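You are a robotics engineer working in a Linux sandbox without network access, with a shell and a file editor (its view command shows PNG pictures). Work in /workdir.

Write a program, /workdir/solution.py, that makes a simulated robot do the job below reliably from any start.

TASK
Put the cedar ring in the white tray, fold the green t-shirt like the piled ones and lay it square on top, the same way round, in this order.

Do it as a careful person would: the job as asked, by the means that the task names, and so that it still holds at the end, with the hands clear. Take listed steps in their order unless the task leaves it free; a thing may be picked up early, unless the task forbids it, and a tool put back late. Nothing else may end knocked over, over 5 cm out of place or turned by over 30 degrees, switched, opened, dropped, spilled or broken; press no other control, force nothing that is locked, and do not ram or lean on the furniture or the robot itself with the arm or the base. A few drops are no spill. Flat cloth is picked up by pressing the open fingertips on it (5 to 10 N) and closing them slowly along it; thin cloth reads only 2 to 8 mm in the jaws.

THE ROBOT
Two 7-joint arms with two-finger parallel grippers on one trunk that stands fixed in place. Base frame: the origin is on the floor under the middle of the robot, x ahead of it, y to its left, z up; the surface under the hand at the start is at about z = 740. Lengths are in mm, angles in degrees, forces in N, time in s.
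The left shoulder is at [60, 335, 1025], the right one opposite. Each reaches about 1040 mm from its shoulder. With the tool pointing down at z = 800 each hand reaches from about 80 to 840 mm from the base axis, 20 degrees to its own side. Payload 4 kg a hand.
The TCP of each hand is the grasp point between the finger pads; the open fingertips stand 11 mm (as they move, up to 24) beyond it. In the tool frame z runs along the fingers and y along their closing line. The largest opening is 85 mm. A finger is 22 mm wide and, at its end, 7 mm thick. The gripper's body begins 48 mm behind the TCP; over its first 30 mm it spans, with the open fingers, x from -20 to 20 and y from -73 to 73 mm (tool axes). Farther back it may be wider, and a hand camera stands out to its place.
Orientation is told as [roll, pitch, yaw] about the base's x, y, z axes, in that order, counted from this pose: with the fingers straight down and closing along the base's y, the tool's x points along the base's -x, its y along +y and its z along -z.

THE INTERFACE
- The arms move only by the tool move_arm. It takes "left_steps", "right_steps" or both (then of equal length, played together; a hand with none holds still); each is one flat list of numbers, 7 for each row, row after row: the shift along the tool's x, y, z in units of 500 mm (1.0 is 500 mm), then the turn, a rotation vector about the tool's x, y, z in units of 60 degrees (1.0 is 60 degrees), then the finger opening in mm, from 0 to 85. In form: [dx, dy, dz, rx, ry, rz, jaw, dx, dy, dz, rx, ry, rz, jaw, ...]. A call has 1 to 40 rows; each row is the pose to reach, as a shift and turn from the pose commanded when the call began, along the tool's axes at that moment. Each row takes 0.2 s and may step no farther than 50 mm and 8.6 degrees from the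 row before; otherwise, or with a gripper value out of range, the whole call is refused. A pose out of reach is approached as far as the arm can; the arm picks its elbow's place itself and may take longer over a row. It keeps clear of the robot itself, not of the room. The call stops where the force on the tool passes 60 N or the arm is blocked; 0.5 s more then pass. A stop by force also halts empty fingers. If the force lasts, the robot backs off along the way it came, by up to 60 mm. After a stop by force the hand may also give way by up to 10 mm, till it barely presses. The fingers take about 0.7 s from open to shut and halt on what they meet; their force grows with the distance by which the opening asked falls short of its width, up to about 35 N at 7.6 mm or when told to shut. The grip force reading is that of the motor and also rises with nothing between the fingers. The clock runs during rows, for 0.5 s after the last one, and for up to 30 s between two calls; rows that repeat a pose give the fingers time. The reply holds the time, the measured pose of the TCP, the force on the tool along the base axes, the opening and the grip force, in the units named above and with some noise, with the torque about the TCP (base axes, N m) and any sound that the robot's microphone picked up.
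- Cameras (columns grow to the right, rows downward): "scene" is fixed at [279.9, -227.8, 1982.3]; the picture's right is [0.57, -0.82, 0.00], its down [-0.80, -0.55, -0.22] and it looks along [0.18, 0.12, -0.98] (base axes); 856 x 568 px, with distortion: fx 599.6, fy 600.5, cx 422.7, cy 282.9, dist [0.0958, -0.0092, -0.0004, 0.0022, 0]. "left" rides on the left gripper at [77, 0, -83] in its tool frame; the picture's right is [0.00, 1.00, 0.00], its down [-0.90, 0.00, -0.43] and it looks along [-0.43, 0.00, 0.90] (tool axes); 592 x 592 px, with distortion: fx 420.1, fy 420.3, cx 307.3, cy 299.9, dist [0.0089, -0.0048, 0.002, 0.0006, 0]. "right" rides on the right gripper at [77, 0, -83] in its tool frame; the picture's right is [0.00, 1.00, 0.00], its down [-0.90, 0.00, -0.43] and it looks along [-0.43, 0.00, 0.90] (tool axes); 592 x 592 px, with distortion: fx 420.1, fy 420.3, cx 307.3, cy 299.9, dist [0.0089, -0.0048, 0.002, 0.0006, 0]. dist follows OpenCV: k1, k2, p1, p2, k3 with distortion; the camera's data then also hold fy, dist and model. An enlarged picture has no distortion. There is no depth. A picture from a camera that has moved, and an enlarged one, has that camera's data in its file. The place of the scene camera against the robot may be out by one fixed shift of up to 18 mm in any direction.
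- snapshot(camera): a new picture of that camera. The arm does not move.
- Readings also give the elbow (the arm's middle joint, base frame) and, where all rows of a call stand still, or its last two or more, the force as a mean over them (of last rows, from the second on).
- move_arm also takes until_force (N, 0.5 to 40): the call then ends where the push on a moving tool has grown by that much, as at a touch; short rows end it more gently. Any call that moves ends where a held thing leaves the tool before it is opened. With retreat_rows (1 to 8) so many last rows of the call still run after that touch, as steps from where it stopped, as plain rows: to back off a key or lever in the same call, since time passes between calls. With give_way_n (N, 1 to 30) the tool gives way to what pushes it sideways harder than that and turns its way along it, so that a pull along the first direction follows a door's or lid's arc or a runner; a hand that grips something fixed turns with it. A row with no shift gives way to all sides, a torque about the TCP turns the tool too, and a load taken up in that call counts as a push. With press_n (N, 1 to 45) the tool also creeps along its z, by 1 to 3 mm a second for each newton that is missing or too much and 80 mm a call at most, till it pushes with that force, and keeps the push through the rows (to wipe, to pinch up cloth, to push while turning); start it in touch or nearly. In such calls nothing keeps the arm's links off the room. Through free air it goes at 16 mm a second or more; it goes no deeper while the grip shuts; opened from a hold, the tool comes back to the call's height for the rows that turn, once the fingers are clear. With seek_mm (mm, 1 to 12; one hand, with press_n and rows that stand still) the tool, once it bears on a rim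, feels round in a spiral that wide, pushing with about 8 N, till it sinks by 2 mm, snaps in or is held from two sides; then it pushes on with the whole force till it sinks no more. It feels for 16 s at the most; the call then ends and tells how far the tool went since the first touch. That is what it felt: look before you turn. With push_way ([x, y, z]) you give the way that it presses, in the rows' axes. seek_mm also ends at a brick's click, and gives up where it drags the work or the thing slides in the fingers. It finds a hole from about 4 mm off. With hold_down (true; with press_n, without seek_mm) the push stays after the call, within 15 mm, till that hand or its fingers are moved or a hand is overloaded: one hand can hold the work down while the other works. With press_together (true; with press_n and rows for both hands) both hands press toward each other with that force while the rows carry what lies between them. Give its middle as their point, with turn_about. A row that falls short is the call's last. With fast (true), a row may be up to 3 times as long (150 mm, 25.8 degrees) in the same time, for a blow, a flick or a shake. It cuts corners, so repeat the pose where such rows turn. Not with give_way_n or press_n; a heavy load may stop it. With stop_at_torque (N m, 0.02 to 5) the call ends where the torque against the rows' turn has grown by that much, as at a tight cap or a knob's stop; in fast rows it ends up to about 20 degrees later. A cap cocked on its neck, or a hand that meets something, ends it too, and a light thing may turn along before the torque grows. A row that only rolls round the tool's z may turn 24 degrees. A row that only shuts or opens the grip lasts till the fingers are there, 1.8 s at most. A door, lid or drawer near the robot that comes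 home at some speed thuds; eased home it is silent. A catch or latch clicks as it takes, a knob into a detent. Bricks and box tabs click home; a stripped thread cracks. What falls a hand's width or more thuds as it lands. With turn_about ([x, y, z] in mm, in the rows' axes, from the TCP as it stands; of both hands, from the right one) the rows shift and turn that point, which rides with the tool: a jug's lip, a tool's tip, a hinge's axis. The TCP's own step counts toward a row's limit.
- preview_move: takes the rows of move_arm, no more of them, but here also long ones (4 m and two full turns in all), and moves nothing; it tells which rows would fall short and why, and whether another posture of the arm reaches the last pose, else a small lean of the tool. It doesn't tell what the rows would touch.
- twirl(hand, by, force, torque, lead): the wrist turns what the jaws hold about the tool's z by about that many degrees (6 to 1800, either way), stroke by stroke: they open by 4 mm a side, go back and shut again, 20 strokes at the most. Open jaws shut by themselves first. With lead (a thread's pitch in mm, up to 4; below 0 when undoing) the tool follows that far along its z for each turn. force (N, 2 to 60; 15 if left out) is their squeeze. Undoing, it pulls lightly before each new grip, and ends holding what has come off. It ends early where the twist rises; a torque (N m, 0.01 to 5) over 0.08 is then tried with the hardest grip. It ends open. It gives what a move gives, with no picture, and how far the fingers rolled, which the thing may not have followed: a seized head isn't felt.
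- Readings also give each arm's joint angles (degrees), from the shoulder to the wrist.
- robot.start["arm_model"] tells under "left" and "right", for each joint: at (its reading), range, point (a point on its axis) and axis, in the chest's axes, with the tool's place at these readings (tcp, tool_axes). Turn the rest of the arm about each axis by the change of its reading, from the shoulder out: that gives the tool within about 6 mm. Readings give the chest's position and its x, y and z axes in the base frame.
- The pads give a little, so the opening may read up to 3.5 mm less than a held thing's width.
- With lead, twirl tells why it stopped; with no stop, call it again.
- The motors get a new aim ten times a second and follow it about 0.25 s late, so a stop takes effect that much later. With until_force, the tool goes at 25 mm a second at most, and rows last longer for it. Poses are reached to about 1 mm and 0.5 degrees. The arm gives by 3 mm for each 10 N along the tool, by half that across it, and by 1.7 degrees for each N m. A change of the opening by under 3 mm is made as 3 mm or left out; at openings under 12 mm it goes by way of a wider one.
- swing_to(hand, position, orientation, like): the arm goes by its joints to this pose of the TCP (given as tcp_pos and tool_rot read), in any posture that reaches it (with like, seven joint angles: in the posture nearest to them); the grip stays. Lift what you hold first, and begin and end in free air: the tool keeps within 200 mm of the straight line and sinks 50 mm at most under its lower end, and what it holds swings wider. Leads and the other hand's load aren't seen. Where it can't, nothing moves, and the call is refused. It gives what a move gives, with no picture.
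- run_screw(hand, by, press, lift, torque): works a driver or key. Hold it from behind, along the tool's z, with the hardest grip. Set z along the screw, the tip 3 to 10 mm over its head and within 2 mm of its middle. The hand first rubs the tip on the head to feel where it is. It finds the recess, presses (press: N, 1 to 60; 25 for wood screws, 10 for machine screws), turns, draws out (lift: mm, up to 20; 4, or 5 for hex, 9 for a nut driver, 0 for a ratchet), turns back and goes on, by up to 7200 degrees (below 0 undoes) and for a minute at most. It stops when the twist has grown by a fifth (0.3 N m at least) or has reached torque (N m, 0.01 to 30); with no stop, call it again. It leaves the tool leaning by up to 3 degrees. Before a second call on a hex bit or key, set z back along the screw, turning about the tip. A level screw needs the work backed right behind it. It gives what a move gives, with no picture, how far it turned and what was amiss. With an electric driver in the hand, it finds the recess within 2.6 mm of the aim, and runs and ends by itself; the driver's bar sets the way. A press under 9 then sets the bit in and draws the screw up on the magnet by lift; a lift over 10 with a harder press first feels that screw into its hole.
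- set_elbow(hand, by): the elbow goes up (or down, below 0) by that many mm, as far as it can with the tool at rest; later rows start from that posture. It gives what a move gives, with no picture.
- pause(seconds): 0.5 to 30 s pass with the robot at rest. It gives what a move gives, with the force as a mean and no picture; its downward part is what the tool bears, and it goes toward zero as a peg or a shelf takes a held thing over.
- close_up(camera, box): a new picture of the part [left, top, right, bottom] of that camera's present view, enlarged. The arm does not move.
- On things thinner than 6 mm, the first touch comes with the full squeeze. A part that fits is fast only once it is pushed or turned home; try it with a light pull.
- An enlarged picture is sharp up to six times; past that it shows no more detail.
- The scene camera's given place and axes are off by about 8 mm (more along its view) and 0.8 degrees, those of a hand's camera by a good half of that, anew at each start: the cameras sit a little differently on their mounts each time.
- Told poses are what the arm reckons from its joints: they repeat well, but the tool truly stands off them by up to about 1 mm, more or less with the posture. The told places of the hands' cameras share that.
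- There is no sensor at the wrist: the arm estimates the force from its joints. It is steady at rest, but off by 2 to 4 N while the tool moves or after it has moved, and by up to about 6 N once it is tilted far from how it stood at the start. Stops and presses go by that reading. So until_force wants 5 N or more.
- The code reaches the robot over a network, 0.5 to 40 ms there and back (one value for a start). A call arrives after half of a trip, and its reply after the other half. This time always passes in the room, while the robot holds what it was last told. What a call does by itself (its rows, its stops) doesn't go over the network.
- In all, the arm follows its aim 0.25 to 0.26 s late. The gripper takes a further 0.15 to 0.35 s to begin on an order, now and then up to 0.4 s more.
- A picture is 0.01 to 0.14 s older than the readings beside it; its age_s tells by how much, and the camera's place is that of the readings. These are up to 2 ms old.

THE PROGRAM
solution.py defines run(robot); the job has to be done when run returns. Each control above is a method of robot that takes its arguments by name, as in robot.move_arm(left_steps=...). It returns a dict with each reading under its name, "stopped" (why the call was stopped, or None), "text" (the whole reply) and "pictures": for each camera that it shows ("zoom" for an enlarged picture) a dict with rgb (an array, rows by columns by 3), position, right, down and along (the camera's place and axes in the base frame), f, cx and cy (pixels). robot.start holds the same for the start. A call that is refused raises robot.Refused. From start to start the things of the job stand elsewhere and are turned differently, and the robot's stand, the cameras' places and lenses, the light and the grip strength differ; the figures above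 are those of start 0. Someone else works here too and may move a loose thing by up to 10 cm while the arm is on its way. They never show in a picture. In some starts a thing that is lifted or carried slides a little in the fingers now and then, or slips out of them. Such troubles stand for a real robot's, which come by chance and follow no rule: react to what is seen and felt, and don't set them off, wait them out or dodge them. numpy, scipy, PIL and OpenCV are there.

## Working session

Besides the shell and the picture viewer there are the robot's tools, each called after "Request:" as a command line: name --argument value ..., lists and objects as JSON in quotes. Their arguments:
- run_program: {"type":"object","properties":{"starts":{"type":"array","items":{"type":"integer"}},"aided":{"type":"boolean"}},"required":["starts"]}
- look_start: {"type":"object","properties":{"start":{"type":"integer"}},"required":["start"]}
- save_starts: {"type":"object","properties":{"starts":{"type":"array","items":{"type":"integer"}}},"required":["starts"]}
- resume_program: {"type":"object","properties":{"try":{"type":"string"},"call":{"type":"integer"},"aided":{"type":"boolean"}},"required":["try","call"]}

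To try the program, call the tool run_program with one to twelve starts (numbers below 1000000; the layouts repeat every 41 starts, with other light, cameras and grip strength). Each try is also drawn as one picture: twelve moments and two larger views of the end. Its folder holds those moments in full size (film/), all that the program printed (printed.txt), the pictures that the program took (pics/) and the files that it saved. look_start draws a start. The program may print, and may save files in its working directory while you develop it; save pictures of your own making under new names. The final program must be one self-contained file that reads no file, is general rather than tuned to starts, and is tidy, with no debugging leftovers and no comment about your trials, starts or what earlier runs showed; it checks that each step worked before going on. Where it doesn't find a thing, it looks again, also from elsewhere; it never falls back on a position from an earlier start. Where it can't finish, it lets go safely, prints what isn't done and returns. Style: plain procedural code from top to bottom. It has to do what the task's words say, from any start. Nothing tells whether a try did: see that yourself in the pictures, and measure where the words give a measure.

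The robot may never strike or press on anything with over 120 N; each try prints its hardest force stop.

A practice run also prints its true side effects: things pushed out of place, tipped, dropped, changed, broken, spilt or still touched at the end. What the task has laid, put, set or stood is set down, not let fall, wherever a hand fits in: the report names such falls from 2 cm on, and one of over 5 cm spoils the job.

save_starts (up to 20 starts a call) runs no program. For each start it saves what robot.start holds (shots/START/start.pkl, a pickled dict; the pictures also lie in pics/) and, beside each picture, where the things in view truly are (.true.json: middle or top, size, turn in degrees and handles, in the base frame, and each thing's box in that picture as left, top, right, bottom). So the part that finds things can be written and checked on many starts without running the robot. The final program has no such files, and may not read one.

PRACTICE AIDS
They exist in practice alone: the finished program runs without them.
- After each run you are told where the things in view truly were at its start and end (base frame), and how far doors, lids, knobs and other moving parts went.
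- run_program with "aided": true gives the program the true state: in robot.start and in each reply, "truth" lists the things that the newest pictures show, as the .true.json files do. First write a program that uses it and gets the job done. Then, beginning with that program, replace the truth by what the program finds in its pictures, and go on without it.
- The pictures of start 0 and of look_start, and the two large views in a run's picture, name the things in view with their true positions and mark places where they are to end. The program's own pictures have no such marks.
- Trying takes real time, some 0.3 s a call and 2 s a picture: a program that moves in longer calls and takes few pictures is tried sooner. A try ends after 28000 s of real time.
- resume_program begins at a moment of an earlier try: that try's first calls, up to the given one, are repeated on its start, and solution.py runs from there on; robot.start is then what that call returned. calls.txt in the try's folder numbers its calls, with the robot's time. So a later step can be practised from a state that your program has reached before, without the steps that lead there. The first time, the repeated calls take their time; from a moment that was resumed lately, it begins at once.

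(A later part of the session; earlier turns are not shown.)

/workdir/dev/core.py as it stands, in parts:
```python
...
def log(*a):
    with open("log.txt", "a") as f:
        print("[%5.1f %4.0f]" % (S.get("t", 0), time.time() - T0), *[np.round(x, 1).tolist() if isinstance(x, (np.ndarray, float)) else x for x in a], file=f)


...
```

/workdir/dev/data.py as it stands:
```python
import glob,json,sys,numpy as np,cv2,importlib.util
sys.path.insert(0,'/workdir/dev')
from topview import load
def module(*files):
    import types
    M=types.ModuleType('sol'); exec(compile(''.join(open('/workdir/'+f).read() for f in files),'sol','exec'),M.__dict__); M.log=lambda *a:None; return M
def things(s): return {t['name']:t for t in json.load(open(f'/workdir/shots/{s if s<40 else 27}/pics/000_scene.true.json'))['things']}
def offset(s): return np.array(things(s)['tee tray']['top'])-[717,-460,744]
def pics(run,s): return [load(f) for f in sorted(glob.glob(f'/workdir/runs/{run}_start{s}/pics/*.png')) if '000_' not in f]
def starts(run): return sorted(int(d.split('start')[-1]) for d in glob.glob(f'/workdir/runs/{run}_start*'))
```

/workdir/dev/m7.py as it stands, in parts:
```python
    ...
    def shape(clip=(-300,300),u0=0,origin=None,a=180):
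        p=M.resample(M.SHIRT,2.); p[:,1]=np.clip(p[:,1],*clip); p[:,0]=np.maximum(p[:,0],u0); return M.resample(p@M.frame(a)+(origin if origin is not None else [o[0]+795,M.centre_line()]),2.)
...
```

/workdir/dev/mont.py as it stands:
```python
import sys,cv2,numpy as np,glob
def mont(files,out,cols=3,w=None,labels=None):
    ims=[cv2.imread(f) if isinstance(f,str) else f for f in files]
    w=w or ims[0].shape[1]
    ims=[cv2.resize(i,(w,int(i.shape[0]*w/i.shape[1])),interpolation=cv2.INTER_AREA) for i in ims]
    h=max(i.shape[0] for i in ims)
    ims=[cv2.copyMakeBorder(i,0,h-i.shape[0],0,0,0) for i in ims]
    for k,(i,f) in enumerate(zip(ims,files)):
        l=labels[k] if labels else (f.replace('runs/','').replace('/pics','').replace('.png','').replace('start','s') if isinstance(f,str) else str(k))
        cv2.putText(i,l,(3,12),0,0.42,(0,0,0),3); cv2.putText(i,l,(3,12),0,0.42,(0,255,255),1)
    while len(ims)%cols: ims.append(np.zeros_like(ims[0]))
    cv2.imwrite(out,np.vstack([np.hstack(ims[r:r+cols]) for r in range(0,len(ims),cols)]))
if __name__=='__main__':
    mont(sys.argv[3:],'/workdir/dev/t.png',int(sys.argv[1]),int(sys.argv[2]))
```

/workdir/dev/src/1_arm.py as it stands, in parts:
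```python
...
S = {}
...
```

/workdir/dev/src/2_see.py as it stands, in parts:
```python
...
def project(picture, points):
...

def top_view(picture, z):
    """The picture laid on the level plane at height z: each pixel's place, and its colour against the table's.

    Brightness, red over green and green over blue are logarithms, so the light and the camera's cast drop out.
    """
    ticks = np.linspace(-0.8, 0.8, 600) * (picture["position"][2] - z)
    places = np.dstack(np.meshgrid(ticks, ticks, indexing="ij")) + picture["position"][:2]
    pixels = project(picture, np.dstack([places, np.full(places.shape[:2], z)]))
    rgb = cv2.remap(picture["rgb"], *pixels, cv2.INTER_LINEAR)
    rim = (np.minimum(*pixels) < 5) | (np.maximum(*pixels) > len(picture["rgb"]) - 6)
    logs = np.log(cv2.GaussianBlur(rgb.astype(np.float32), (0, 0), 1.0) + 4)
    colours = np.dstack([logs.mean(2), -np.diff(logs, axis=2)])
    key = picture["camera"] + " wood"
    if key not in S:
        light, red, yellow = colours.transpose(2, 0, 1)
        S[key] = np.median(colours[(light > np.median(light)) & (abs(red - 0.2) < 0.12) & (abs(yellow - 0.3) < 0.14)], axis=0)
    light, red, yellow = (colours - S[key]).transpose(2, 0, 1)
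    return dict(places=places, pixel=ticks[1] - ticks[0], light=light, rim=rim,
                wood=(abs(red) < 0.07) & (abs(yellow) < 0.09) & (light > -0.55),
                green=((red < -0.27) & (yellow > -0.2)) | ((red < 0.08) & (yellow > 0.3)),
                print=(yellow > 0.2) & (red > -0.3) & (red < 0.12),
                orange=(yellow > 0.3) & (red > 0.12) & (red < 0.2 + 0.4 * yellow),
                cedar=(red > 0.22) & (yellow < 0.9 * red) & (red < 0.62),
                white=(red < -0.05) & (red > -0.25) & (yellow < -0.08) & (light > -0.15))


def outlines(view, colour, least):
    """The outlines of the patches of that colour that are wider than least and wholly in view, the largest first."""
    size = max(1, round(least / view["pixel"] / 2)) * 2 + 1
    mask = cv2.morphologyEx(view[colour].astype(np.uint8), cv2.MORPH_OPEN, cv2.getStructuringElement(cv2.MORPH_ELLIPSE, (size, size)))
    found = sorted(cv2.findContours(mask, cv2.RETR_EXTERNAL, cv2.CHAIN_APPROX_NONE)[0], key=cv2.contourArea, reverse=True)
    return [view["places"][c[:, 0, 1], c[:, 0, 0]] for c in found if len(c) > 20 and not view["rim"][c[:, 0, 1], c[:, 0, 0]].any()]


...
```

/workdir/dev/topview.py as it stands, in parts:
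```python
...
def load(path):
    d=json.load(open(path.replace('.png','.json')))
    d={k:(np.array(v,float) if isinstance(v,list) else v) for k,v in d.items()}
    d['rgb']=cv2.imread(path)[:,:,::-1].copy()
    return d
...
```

```bash
cd /workdir/dev; ls ../shots | tr '\n' ' '; ls ../shots/400/pics; cat > br.py <<'E'
from data import *
import os
rows=[]
dirs=sorted(glob.glob('/workdir/shots/*/pics'),key=lambda d:int(d.split('/')[-2]))+sorted(glob.glob('/workdir/runs/027_*/pics'))+sorted(glob.glob('/workdir/runs/033_*/pics'))+sorted(glob.glob('/workdir/runs/036_*/pics'))
for d in dirs:
    r=[d.split('/')[-2]]
    for cam in ('left','right'):
        f=f'{d}/000_{cam}.png'
        if not os.path.exists(f): r.append(None); continue
        p=load(f); rgb=p['rgb'].astype(float)
        l=np.log(cv2.GaussianBlur(rgb,(0,0),1)+4); red=l[...,0]-l[...,1]; yel=l[...,1]-l[...,2]; li=l.mean(2)
        m=(li>np.median(li))&(abs(red-0.2)<0.14)&(abs(yel-0.3)<0.16)
        r.append((np.median(rgb[m],0).round().astype(int).tolist(),round(float((rgb[m][:,0]>250).mean()),2),round(float(m.mean()),2)) if m.sum() else None)
    rows.append(r)
for k in (1,2):
    rs=sorted([r for r in rows if r[k]],key=lambda r:r[k][0][0])
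    print(['left','right'][k-1],len(rs)); 
    for r in rs[:5]+rs[-10:]: print('  ',r[0],r[k])
    a=np.array([r[k][0] for r in rs]); l=np.log(a+4); print(' red',np.percentile(l[:,0]-l[:,1],[0,5,50,95,100]).round(3),' yellow',np.percentile(l[:,1]-l[:,2],[0,5,50,95,100]).round(3))
print([r[0] for r in rows if not r[1] or not r[2]])
E
python br.py
```

```text
0 1 10 11 12 13 14 15 16 17 18 19 2 20 21 22 23 24 25 26 27 28 29 3 30 31 32 33 34 35 36 37 38 39 4 400 401 402 403 404 405 406 407 408 409 410 411 412 413 414 415 416 417 418 419 420 421 422 423 424 425 426 427 428 429 430 431 432 433 434 435 436 437 438 439 5 6 7 8 9 000_left.json
000_left.png
000_left.true.json
000_right.json
000_right.png
000_right.true.json
000_scene.json
000_scene.png
000_scene.true.json
left 116
   434 ([134, 109, 78], 0.0, 0.39)
   401 ([139, 119, 88], 0.0, 0.39)
   2 ([146, 122, 87], 0.0, 0.41)
   027_start107 ([152, 125, 91], 0.0, 0.41)
   0 ([153, 130, 100], 0.0, 0.4)
   12 ([227, 201, 157], 0.0, 0.41)
   425 ([227, 193, 143], 0.01, 0.37)
   23 ([230, 194, 152], 0.01, 0.44)
   027_start109 ([233, 188, 140], 0.03, 0.39)
   027_start102 ([235, 199, 149], 0.18, 0.36)
   036_start306 ([236, 199, 145], 0.25, 0.39)
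   38 ([239, 197, 150], 0.15, 0.38)
   16 ([243, 209, 164], 0.33, 0.32)
   027_start111 ([244, 193, 134], 0.28, 0.45)
   416 ([251, 203, 145], 0.53, 0.4)
 red [0.065 0.147 0.188 0.232 0.258]  yellow [0.171 0.246 0.302 0.349 0.402]
right 116
   036_start301 ([102, 84, 64], 0.0, 0.4)
   19 ([126, 104, 79], 0.0, 0.35)
   9 ([130, 105, 75], 0.0, 0.37)
   033_start202 ([135, 108, 77], 0.0, 0.41)
   408 ([137, 115, 86], 0.0, 0.34)
   428 ([212, 174, 126], 0.05, 0.48)
   439 ([213, 175, 127], 0.0, 0.47)
   403 ([218, 173, 128], 0.0, 0.39)
   407 ([221, 183, 132], 0.01, 0.39)
   027_start109 ([222, 180, 135], 0.0, 0.37)
   13 ([225, 186, 137], 0.02, 0.38)
   027_start105 ([226, 185, 135], 0.01, 0.46)
   431 ([228, 190, 147], 0.01, 0.37)
   033_start210 ([247, 195, 138], 0.38, 0.37)
   406 ([254, 214, 164], 0.76, 0.34)
 red [0.094 0.14  0.189 0.236 0.258]  yellow [0.227 0.245 0.308 0.345 0.382]
[]
```

```bash
cd /workdir/dev; python mont.py 4 380 ../runs/036_start306/pics/0{00_left,06_left,11_left,12_left,15_right,17_left,20_left,25_left}.png
```

```text
(no output)
```

View /workdir/dev/t.png

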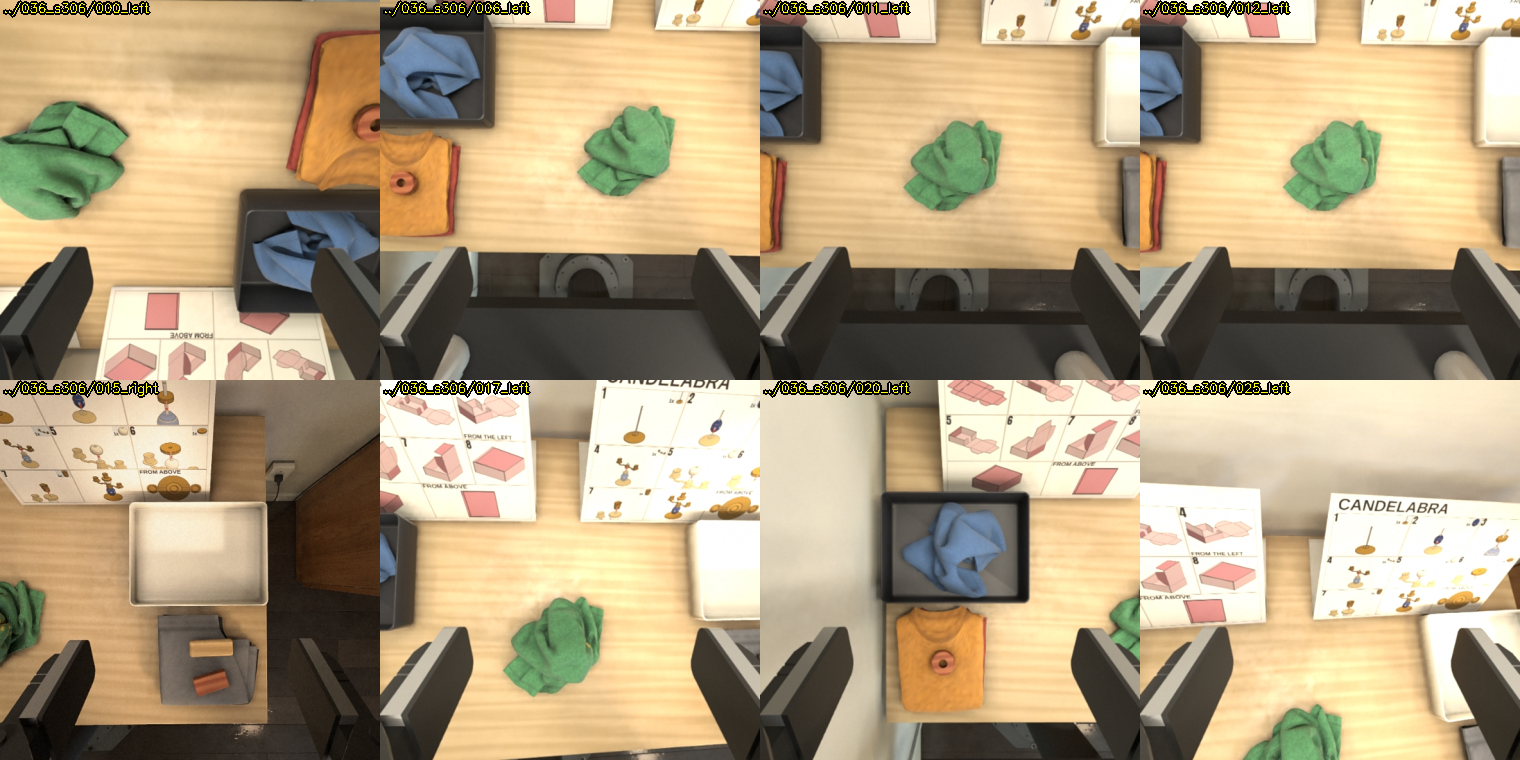

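```bash
cd /workdir/dev; cat > gv.py <<'E'
"""gv.py target RUN:start:pic ... : class masks at a gain"""
from gain import *
t=int(sys.argv[1]); tiles=[]
COL=dict(wood=(200,170,120),white=(255,255,255),green=(0,160,0),print=(255,255,0),orange=(255,120,0),cedar=(200,0,200))
for a in sys.argv[2:]:
    run,s,n=a.split(':'); s=int(s)
    M=module(f'dev/{SRC}/1_arm.py',f'dev/{SRC}/2_see.py')
    f=glob.glob(f'/workdir/runs/{run}_start{s}/pics/{n}_*.png')[0]; c='left' if 'left' in f else 'right'
    first=[x for x in sorted(glob.glob(f'/workdir/runs/{run}_start{s}/pics/*{c}.png')) if '000_' not in x][0]
    rgb=load(f'/workdir/runs/{run}_start{s}/pics/000_{c}.png')['rgb'].astype(float)
    l=np.log(cv2.GaussianBlur(rgb,(0,0),1)+4); li=l.mean(2); m=(li>np.median(li))&(abs(l[...,0]-l[...,1]-0.2)<0.14)&(abs(l[...,1]-l[...,2]-0.3)<0.16)
    g=t/np.median(rgb[m][:,1]) if t else 1
    M.top_view(scaled(dict(load(first),camera=c),g,1),740.)
    p=scaled(dict(load(f),camera=c),g,1); v=M.top_view(p,740.)
    im=cv2.remap(p['rgb'],*M.project(p,np.dstack([v['places'],np.full((600,600),740.)])),cv2.INTER_LINEAR)
    k=np.zeros((600,600,3),np.uint8)
    for n2,col in COL.items(): k[v[n2]]=col
    T=np.vstack([cv2.resize(x[::-1,::-1],(380,380),interpolation=cv2.INTER_AREA) for x in (im,k)])[:,:,::-1].copy()
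    cv2.putText(T,a,(2,12),0,0.45,(0,255,255),1); tiles.append(T); print(a,M.S[c+' wood'].round(2))
cv2.imwrite('t.png',np.hstack(tiles))
E
python gv.py 230 036:300:031 036:300:034 036:300:053 036:305:074
```

```text
036:300:031 [5.31 0.15 0.36]
036:300:034 [5.06 0.16 0.26]
036:300:053 [5.31 0.15 0.36]
036:305:074 [5.36 0.13 0.32]
```

View /workdir/dev/t.png

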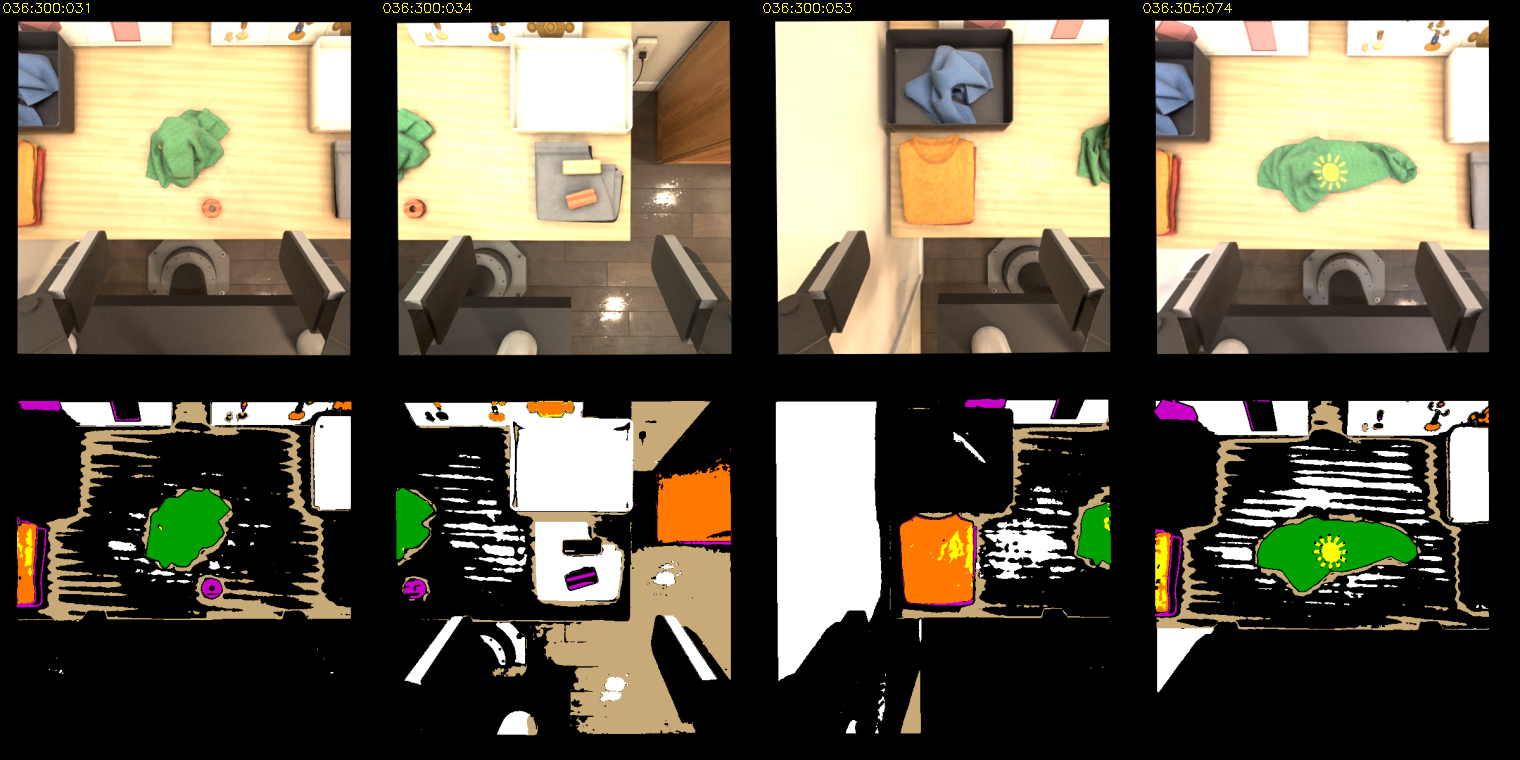

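```bash
cd /workdir/dev; cat > br2.py <<'E'
from data import *
import os
M=module('dev/src/1_arm.py','dev/src/2_see.py')
dirs=sorted(glob.glob('/workdir/shots/*/pics'),key=lambda d:int(d.split('/')[-2]))+sorted(glob.glob('/workdir/runs/027_*/pics'))+sorted(glob.glob('/workdir/runs/033_*/pics'))+sorted(glob.glob('/workdir/runs/036_*/pics'))
rows=[]
for d in dirs:
    n=d.split('/')[-2]; s=int(n.split('start')[-1]); off=offset(s%41)
    for cam in ('left','right'):
        p=load(f'{d}/000_{cam}.png'); rgb=cv2.GaussianBlur(p['rgb'].astype(np.float32),(0,0),1)
        l=np.log(rgb+4); C=np.dstack([l.mean(2),-np.diff(l,axis=2)]); li,red,yel=C.transpose(2,0,1)
        X,Y=np.meshgrid(np.arange(345,820,4.),np.arange(-290,280,4.)); u,v=M.project(p,np.dstack([X+off[0],Y+off[1],X*0+740]))
        ok=(u>0)&(u<591)&(v>0)&(v<380); c=C[v[ok].astype(int),u[ok].astype(int)]; R=rgb[v[ok].astype(int),u[ok].astype(int),0]
        good=(c[:,1]>-0.05)&(R<248); true=np.median(c[good],0) if good.sum()>50 else np.full(3,np.nan)
        old=np.median(C[(li>np.median(li))&(abs(red-.2)<.12)&(abs(yel-.3)<.14)],0)
        m=(li>np.median(li)-0.3)&(abs(red-.2)<.14)&(abs(yel-.3)<.18)&(rgb[...,0]<248); new=np.median(C[m],0)
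        rows.append((n,cam,true,old-true,new-true,m.mean()))
T=np.array([r[2] for r in rows]);O=np.array([r[3] for r in rows]);N=np.array([r[4] for r in rows])
np.set_printoptions(precision=3,suppress=True,linewidth=200)
for nm,A in (('true',T),('old',O),('new',N)): print(nm,np.nanpercentile(A,[0,2,50,98,100],axis=0).T.tolist().__repr__() if 0 else '\n'+str(np.nanpercentile(A,[0,2,50,98,100],axis=0).T))
print(np.isnan(T[:,0]).sum(), min(r[5] for r in rows))
for k in (1,2):
    o=np.argsort(np.nan_to_num(T[:,k],nan=np.nanmedian(T[:,k]))); print([(rows[i][0],rows[i][1],round(float(T[i,k]),2)) for i in np.r_[o[:3],o[-3:]]])
    o=np.argsort(-abs(np.nan_to_num(N[:,k]))); print('  off',[(rows[i][0],rows[i][1],round(float(N[i,k]),3)) for i in o[:4]])
E
python br2.py
```

```text
true 
[[4.464 4.692 4.992 5.27  5.303]
 [0.026 0.12  0.189 0.248 0.259]
 [0.18  0.227 0.303 0.38  0.402]]
old 
[[-0.263 -0.028 -0.008  0.048  0.091]
 [-0.037 -0.006  0.002  0.005  0.059]
 [-0.015 -0.009  0.004  0.011  0.014]]
new 
[[-0.469 -0.053 -0.021  0.009  0.028]
 [-0.091 -0.005  0.002  0.006  0.046]
 [-0.159 -0.012  0.003  0.011  0.049]]
0 0.0072846283783783786
[('427', 'left', 0.03), ('437', 'right', 0.09), ('409', 'right', 0.11), ('027_start100', 'left', 0.25), ('413', 'left', 0.26), ('027_start100', 'right', 0.26)]
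  off [('027_start100', 'left', -0.091), ('427', 'left', 0.046), ('413', 'right', -0.008), ('12', 'left', 0.007)]
[('427', 'left', 0.18), ('411', 'left', 0.2), ('027_start103', 'right', 0.22), ('413', 'right', 0.39), ('413', 'left', 0.39), ('28', 'left', 0.4)]
  off [('027_start100', 'left', -0.159), ('427', 'left', 0.049), ('413', 'right', -0.016), ('3', 'left', -0.016)]
```

```bash
cd /workdir/dev; python mont.py 5 300 ../shots/427/pics/000_{left,right}.png ../runs/027_start100/pics/000_left.png ../shots/437/pics/000_right.png ../shots/413/pics/000_left.png ../shots/416/pics/000_left.png ../shots/406/pics/000_right.png ../shots/434/pics/000_left.png ../shots/409/pics/000_right.png ../shots/411/pics/000_left.png
```

```text
(no output)
```

View /workdir/dev/t.png

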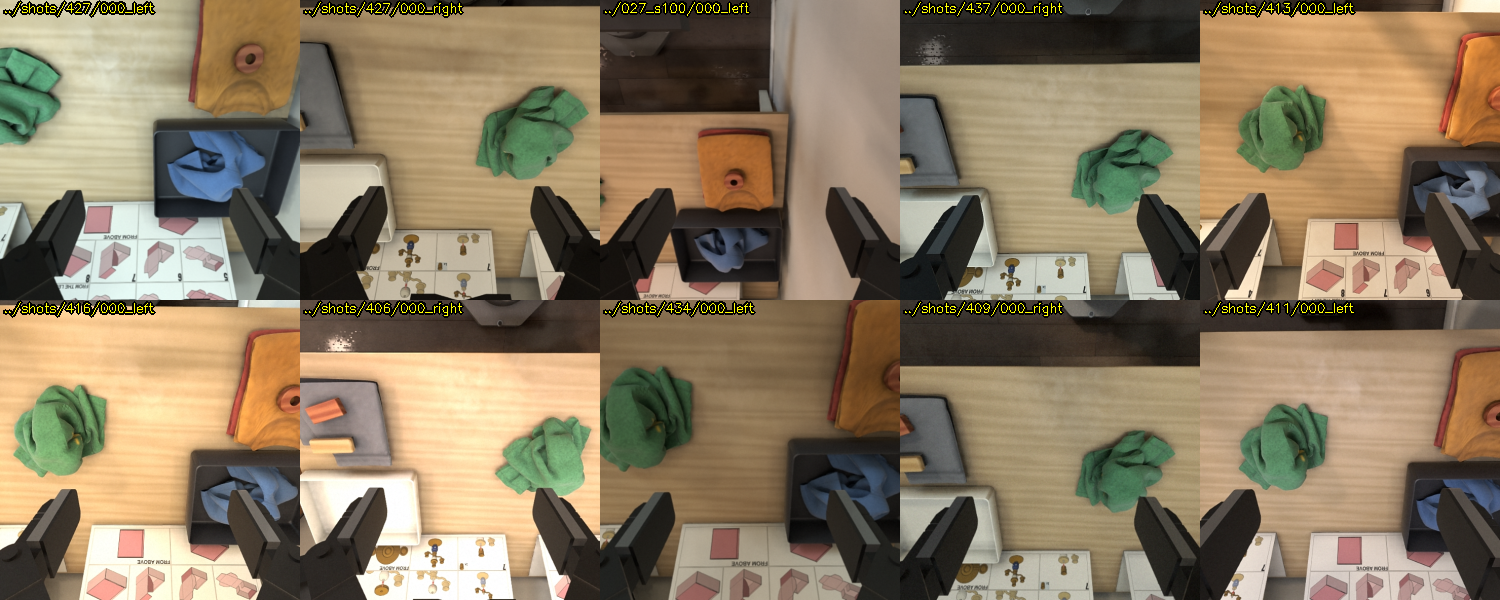

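```bash
cd /workdir/dev; python - <<'E'
s=open('src/2_see.py').read()
a=s.index('def top_view'); b=s.index('def outlines')
new='''def top_view(picture, z):
    """The picture laid on the level plane at height z: each pixel's place, and its colour against the table's.

    Brightness, red over green and green over blue are logarithms, so the light and the camera's cast drop out.
    A burnt pixel may be redder and yellower than it shows. Each camera's first picture tells the table's colour.
    """
    ticks = np.linspace(-0.8, 0.8, 600) * (picture["position"][2] - z)
    places = np.dstack(np.meshgrid(ticks, ticks, indexing="ij")) + picture["position"][:2]
    pixels = project(picture, np.dstack([places, np.full(places.shape[:2], z)]))
    rgb = cv2.GaussianBlur(cv2.remap(picture["rgb"], *pixels, cv2.INTER_LINEAR).astype(np.float32), (0, 0), 1.0)
    rim = (np.minimum(*pixels) < 5) | (np.maximum(*pixels) > len(picture["rgb"]) - 6)
    logs, burnt = np.log(rgb + 4), np.clip((rgb[..., 0] - 244) / 8, 0, 1)
    colours = np.dstack([logs.mean(2), -np.diff(logs, axis=2)])
    key = picture["camera"] + " wood"
    if key not in S:
        ahead = (abs(places - [560, 0]) < [160, 220]).all(2) & ~rim
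        S[key] = np.median(colours[ahead & (burnt < 1) & (colours[..., 1] > -0.12)], axis=0)
    light, red, yellow = (colours - S[key]).transpose(2, 0, 1)
    redder, yellower = red + 0.14 * burnt, yellow + 0.06 * burnt
    return dict(places=places, pixel=ticks[1] - ticks[0], light=light, rim=rim,
                wood=(red < 0.07) & (redder > -0.07) & (yellow < 0.09) & (yellower > -0.09) & (light > -0.55),
                green=((redder < -0.27) & (yellow > -0.2)) | ((redder < 0.08) & (yellow > 0.3)),
                print=(yellow > 0.2) & (red > -0.3) & (red < 0.12),
                orange=(yellow > 0.3) & (redder > 0.12) & (red < 0.2 + 0.4 * yellow),
                cedar=(redder > 0.22) & (yellow < 0.9 * redder) & (red < 0.62),
                white=(red < -0.05) & (redder > -0.25) & (yellower < -0.08) & (light > -0.15))


'''
open('src/2_see.py','w').write(s[:a]+new+s[b:])
E
python gv.py 230 036:300:031 036:300:034 036:300:053 036:305:074; cat ../runs/036_start302/printed.txt | head -30; sed -n 36,50p ../runs/036_start302/calls.txt | cut -c1-220
```

```text
036:300:031 [5.21 0.08 0.35]
036:300:034 [5.15 0.16 0.34]
036:300:053 [5.21 0.08 0.35]
036:305:074 [5.19 0.2  0.3 ]
Setback: stopped in row 16 (right hand): the held thing left the tool; the commanded pose is now the measured one
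36 78.8 s move_arm
37 80.5 s move_arm
38 83.3 s move_arm
39 83.3 s snapshot
40 85.9 s move_arm
41 85.9 s snapshot
42 86.7 s move_arm
43 86.7 s snapshot
44 89.0 s move_arm
45 93.3 s swing_to
46 93.3 s snapshot
47 95.3 s move_arm
48 96.8 s move_arm
49 100.4 s move_arm
50 101.8 s move_arm
```

View /workdir/dev/t.png

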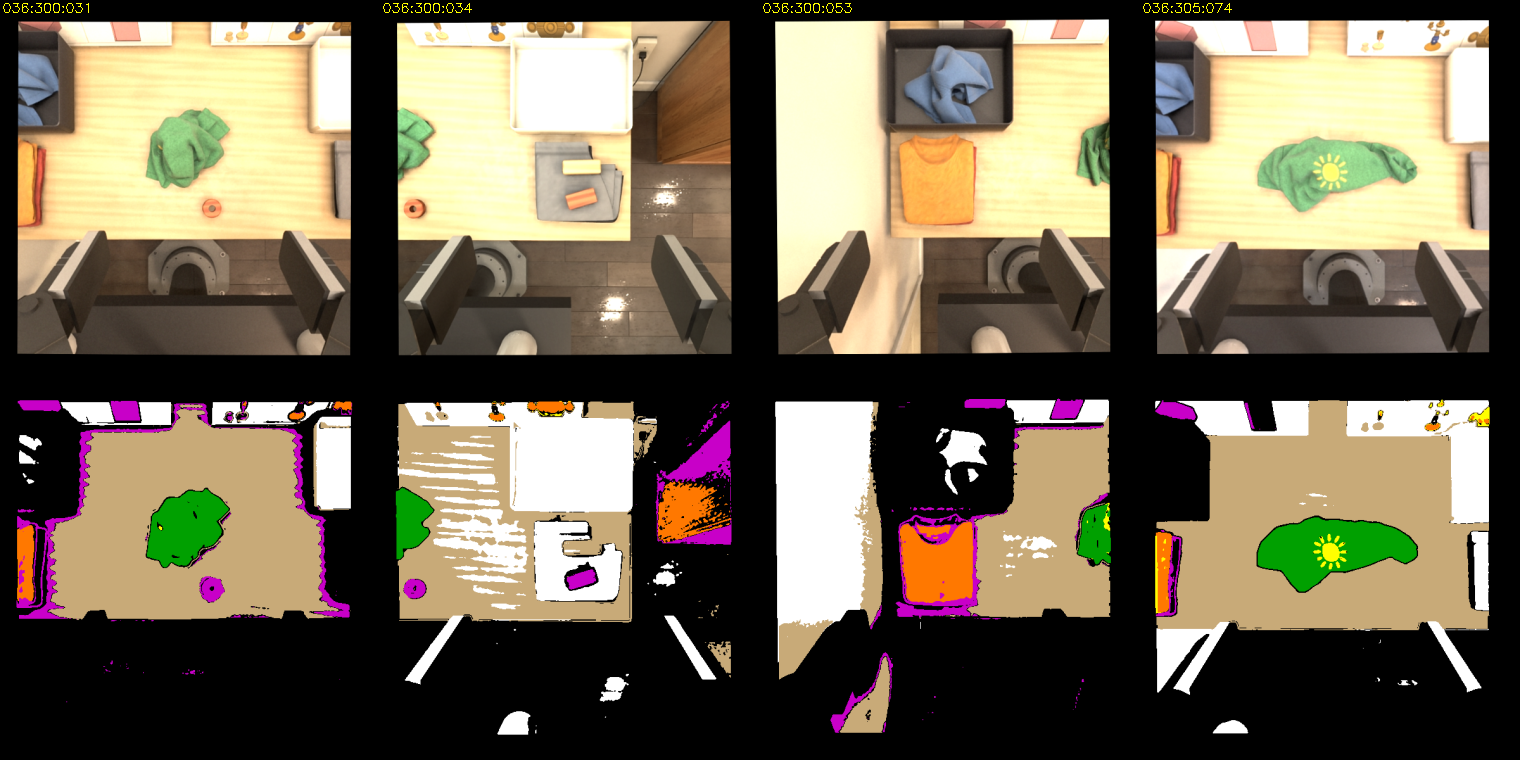

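```bash
cd /workdir/dev; python - <<'E'
s=open('src/2_see.py').read()
old=s[s.index('    if key not in S:'):s.index('    light, red, yellow = (colours - S[key])')]
new='''    if key not in S:
        ahead = (abs(places - [560, 0]) < [160, 220]).all(2) & ~rim & (colours[..., 1] > -0.12)
        light, red, yellow = (colours - np.median(colours[ahead], axis=0)).transpose(2, 0, 1)
        S[key] = np.median(colours[(burnt < 1) & (light > -0.3) & (red > -0.04) & (abs(yellow) < 0.06)], axis=0)
'''
open('src/2_see.py','w').write(s.replace(old,new))
E
python gv.py 230 036:300:031 036:300:034 036:300:053 036:305:074; python gv.py 0 036:300:031 036:300:034 036:305:074 036:306:012;  time OMP_NUM_THREADS=1 python gain.py 036 75,205,230
```

```text
036:300:031 [5.22 0.23 0.36]
036:300:034 [5.26 0.17 0.34]
036:300:053 [5.22 0.23 0.36]
036:305:074 [5.23 0.24 0.31]
036:300:031 [5.16 0.24 0.35]
036:300:034 [4.99 0.17 0.32]
036:305:074 [4.94 0.22 0.31]
036:306:012 [5.28 0.17 0.32]
036_300 G 170 148 table [ 10.   8. -18.]
   230: 034_r~tray14 051_r~tray14
036_301 G 149 84 table [ -5. -14. -12.]
   230: 015_r~tray14
036_302 G 149 141 table [  5.  -5. -11.]
036_303 G 132 111 table [13.  6. -6.]
   205: 015_r~tray23 050_r~tray22 052_r~tray23
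   230: 015_r~tray31 034_r-ring 034_r~tray16 050_r~tray33 052_r~tray34
036_304 G 127 140 table [ 13.   6. -18.]
   205: 015_r~tray15 034_r~tray15 049_r~tray16 051_r~tray14
   230: 012_l~spot77 015_r~tray17 034_r~tray19 049_r~tray17 051_r~tray17
036_305 G 137 132 table [ -1.  -1. -21.]
   230: 012_l+err 012_l-spot 012_l~table255
036_306 G 199 145 table [  4.  14. -21.]
   75: 006_l~ring11 012_l~spot191 012_l~table237
   205: 006_l~ring11
   230: 006_l~ring11
036_307 G 172 142 table [  7.  -7. -19.]
   230: 050_r~tray13 052_r~tray19
036_308 G 176 174 table [ 0.  2. -9.]
   230: 015_r~tray13 034_r~tray19 048_r~tray18 051_r~tray13
036_309 G 142 151 table [  6.   6. -22.]
   230: 015_r~tray19
036_310 G 186 168 table [  3.   7. -18.]
   230: 015_r~tray19
036_311 G 173 149 table [  6.  -1. -18.]
   230: 048_r~tray13 051_r~tray14
305 3 Trouble('the table has no bare place')
real	1m38.850s
user	2m39.462s
sys	0m26.290s
```

```bash
cd /workdir/dev; sed -i 's/wood=(red < 0.07) \& (redder > -0.07) \&/wood=(red < 0.07) \& ((red > -0.07) | (burnt > 0)) \&/' src/2_see.py; grep -n "wood=" src/2_see.py; python gv.py 230 036:303:015 036:303:034 036:305:012 036:304:015
```

```text
35:                wood=(red < 0.07) & ((red > -0.07) | (burnt > 0)) & (yellow < 0.09) & (yellower > -0.09) & (light > -0.55),
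036:303:015 [5.19 0.24 0.34]
036:303:034 [5.19 0.24 0.34]
036:305:012 [5.23 0.24 0.31]
036:304:015 [5.27 0.19 0.27]
```

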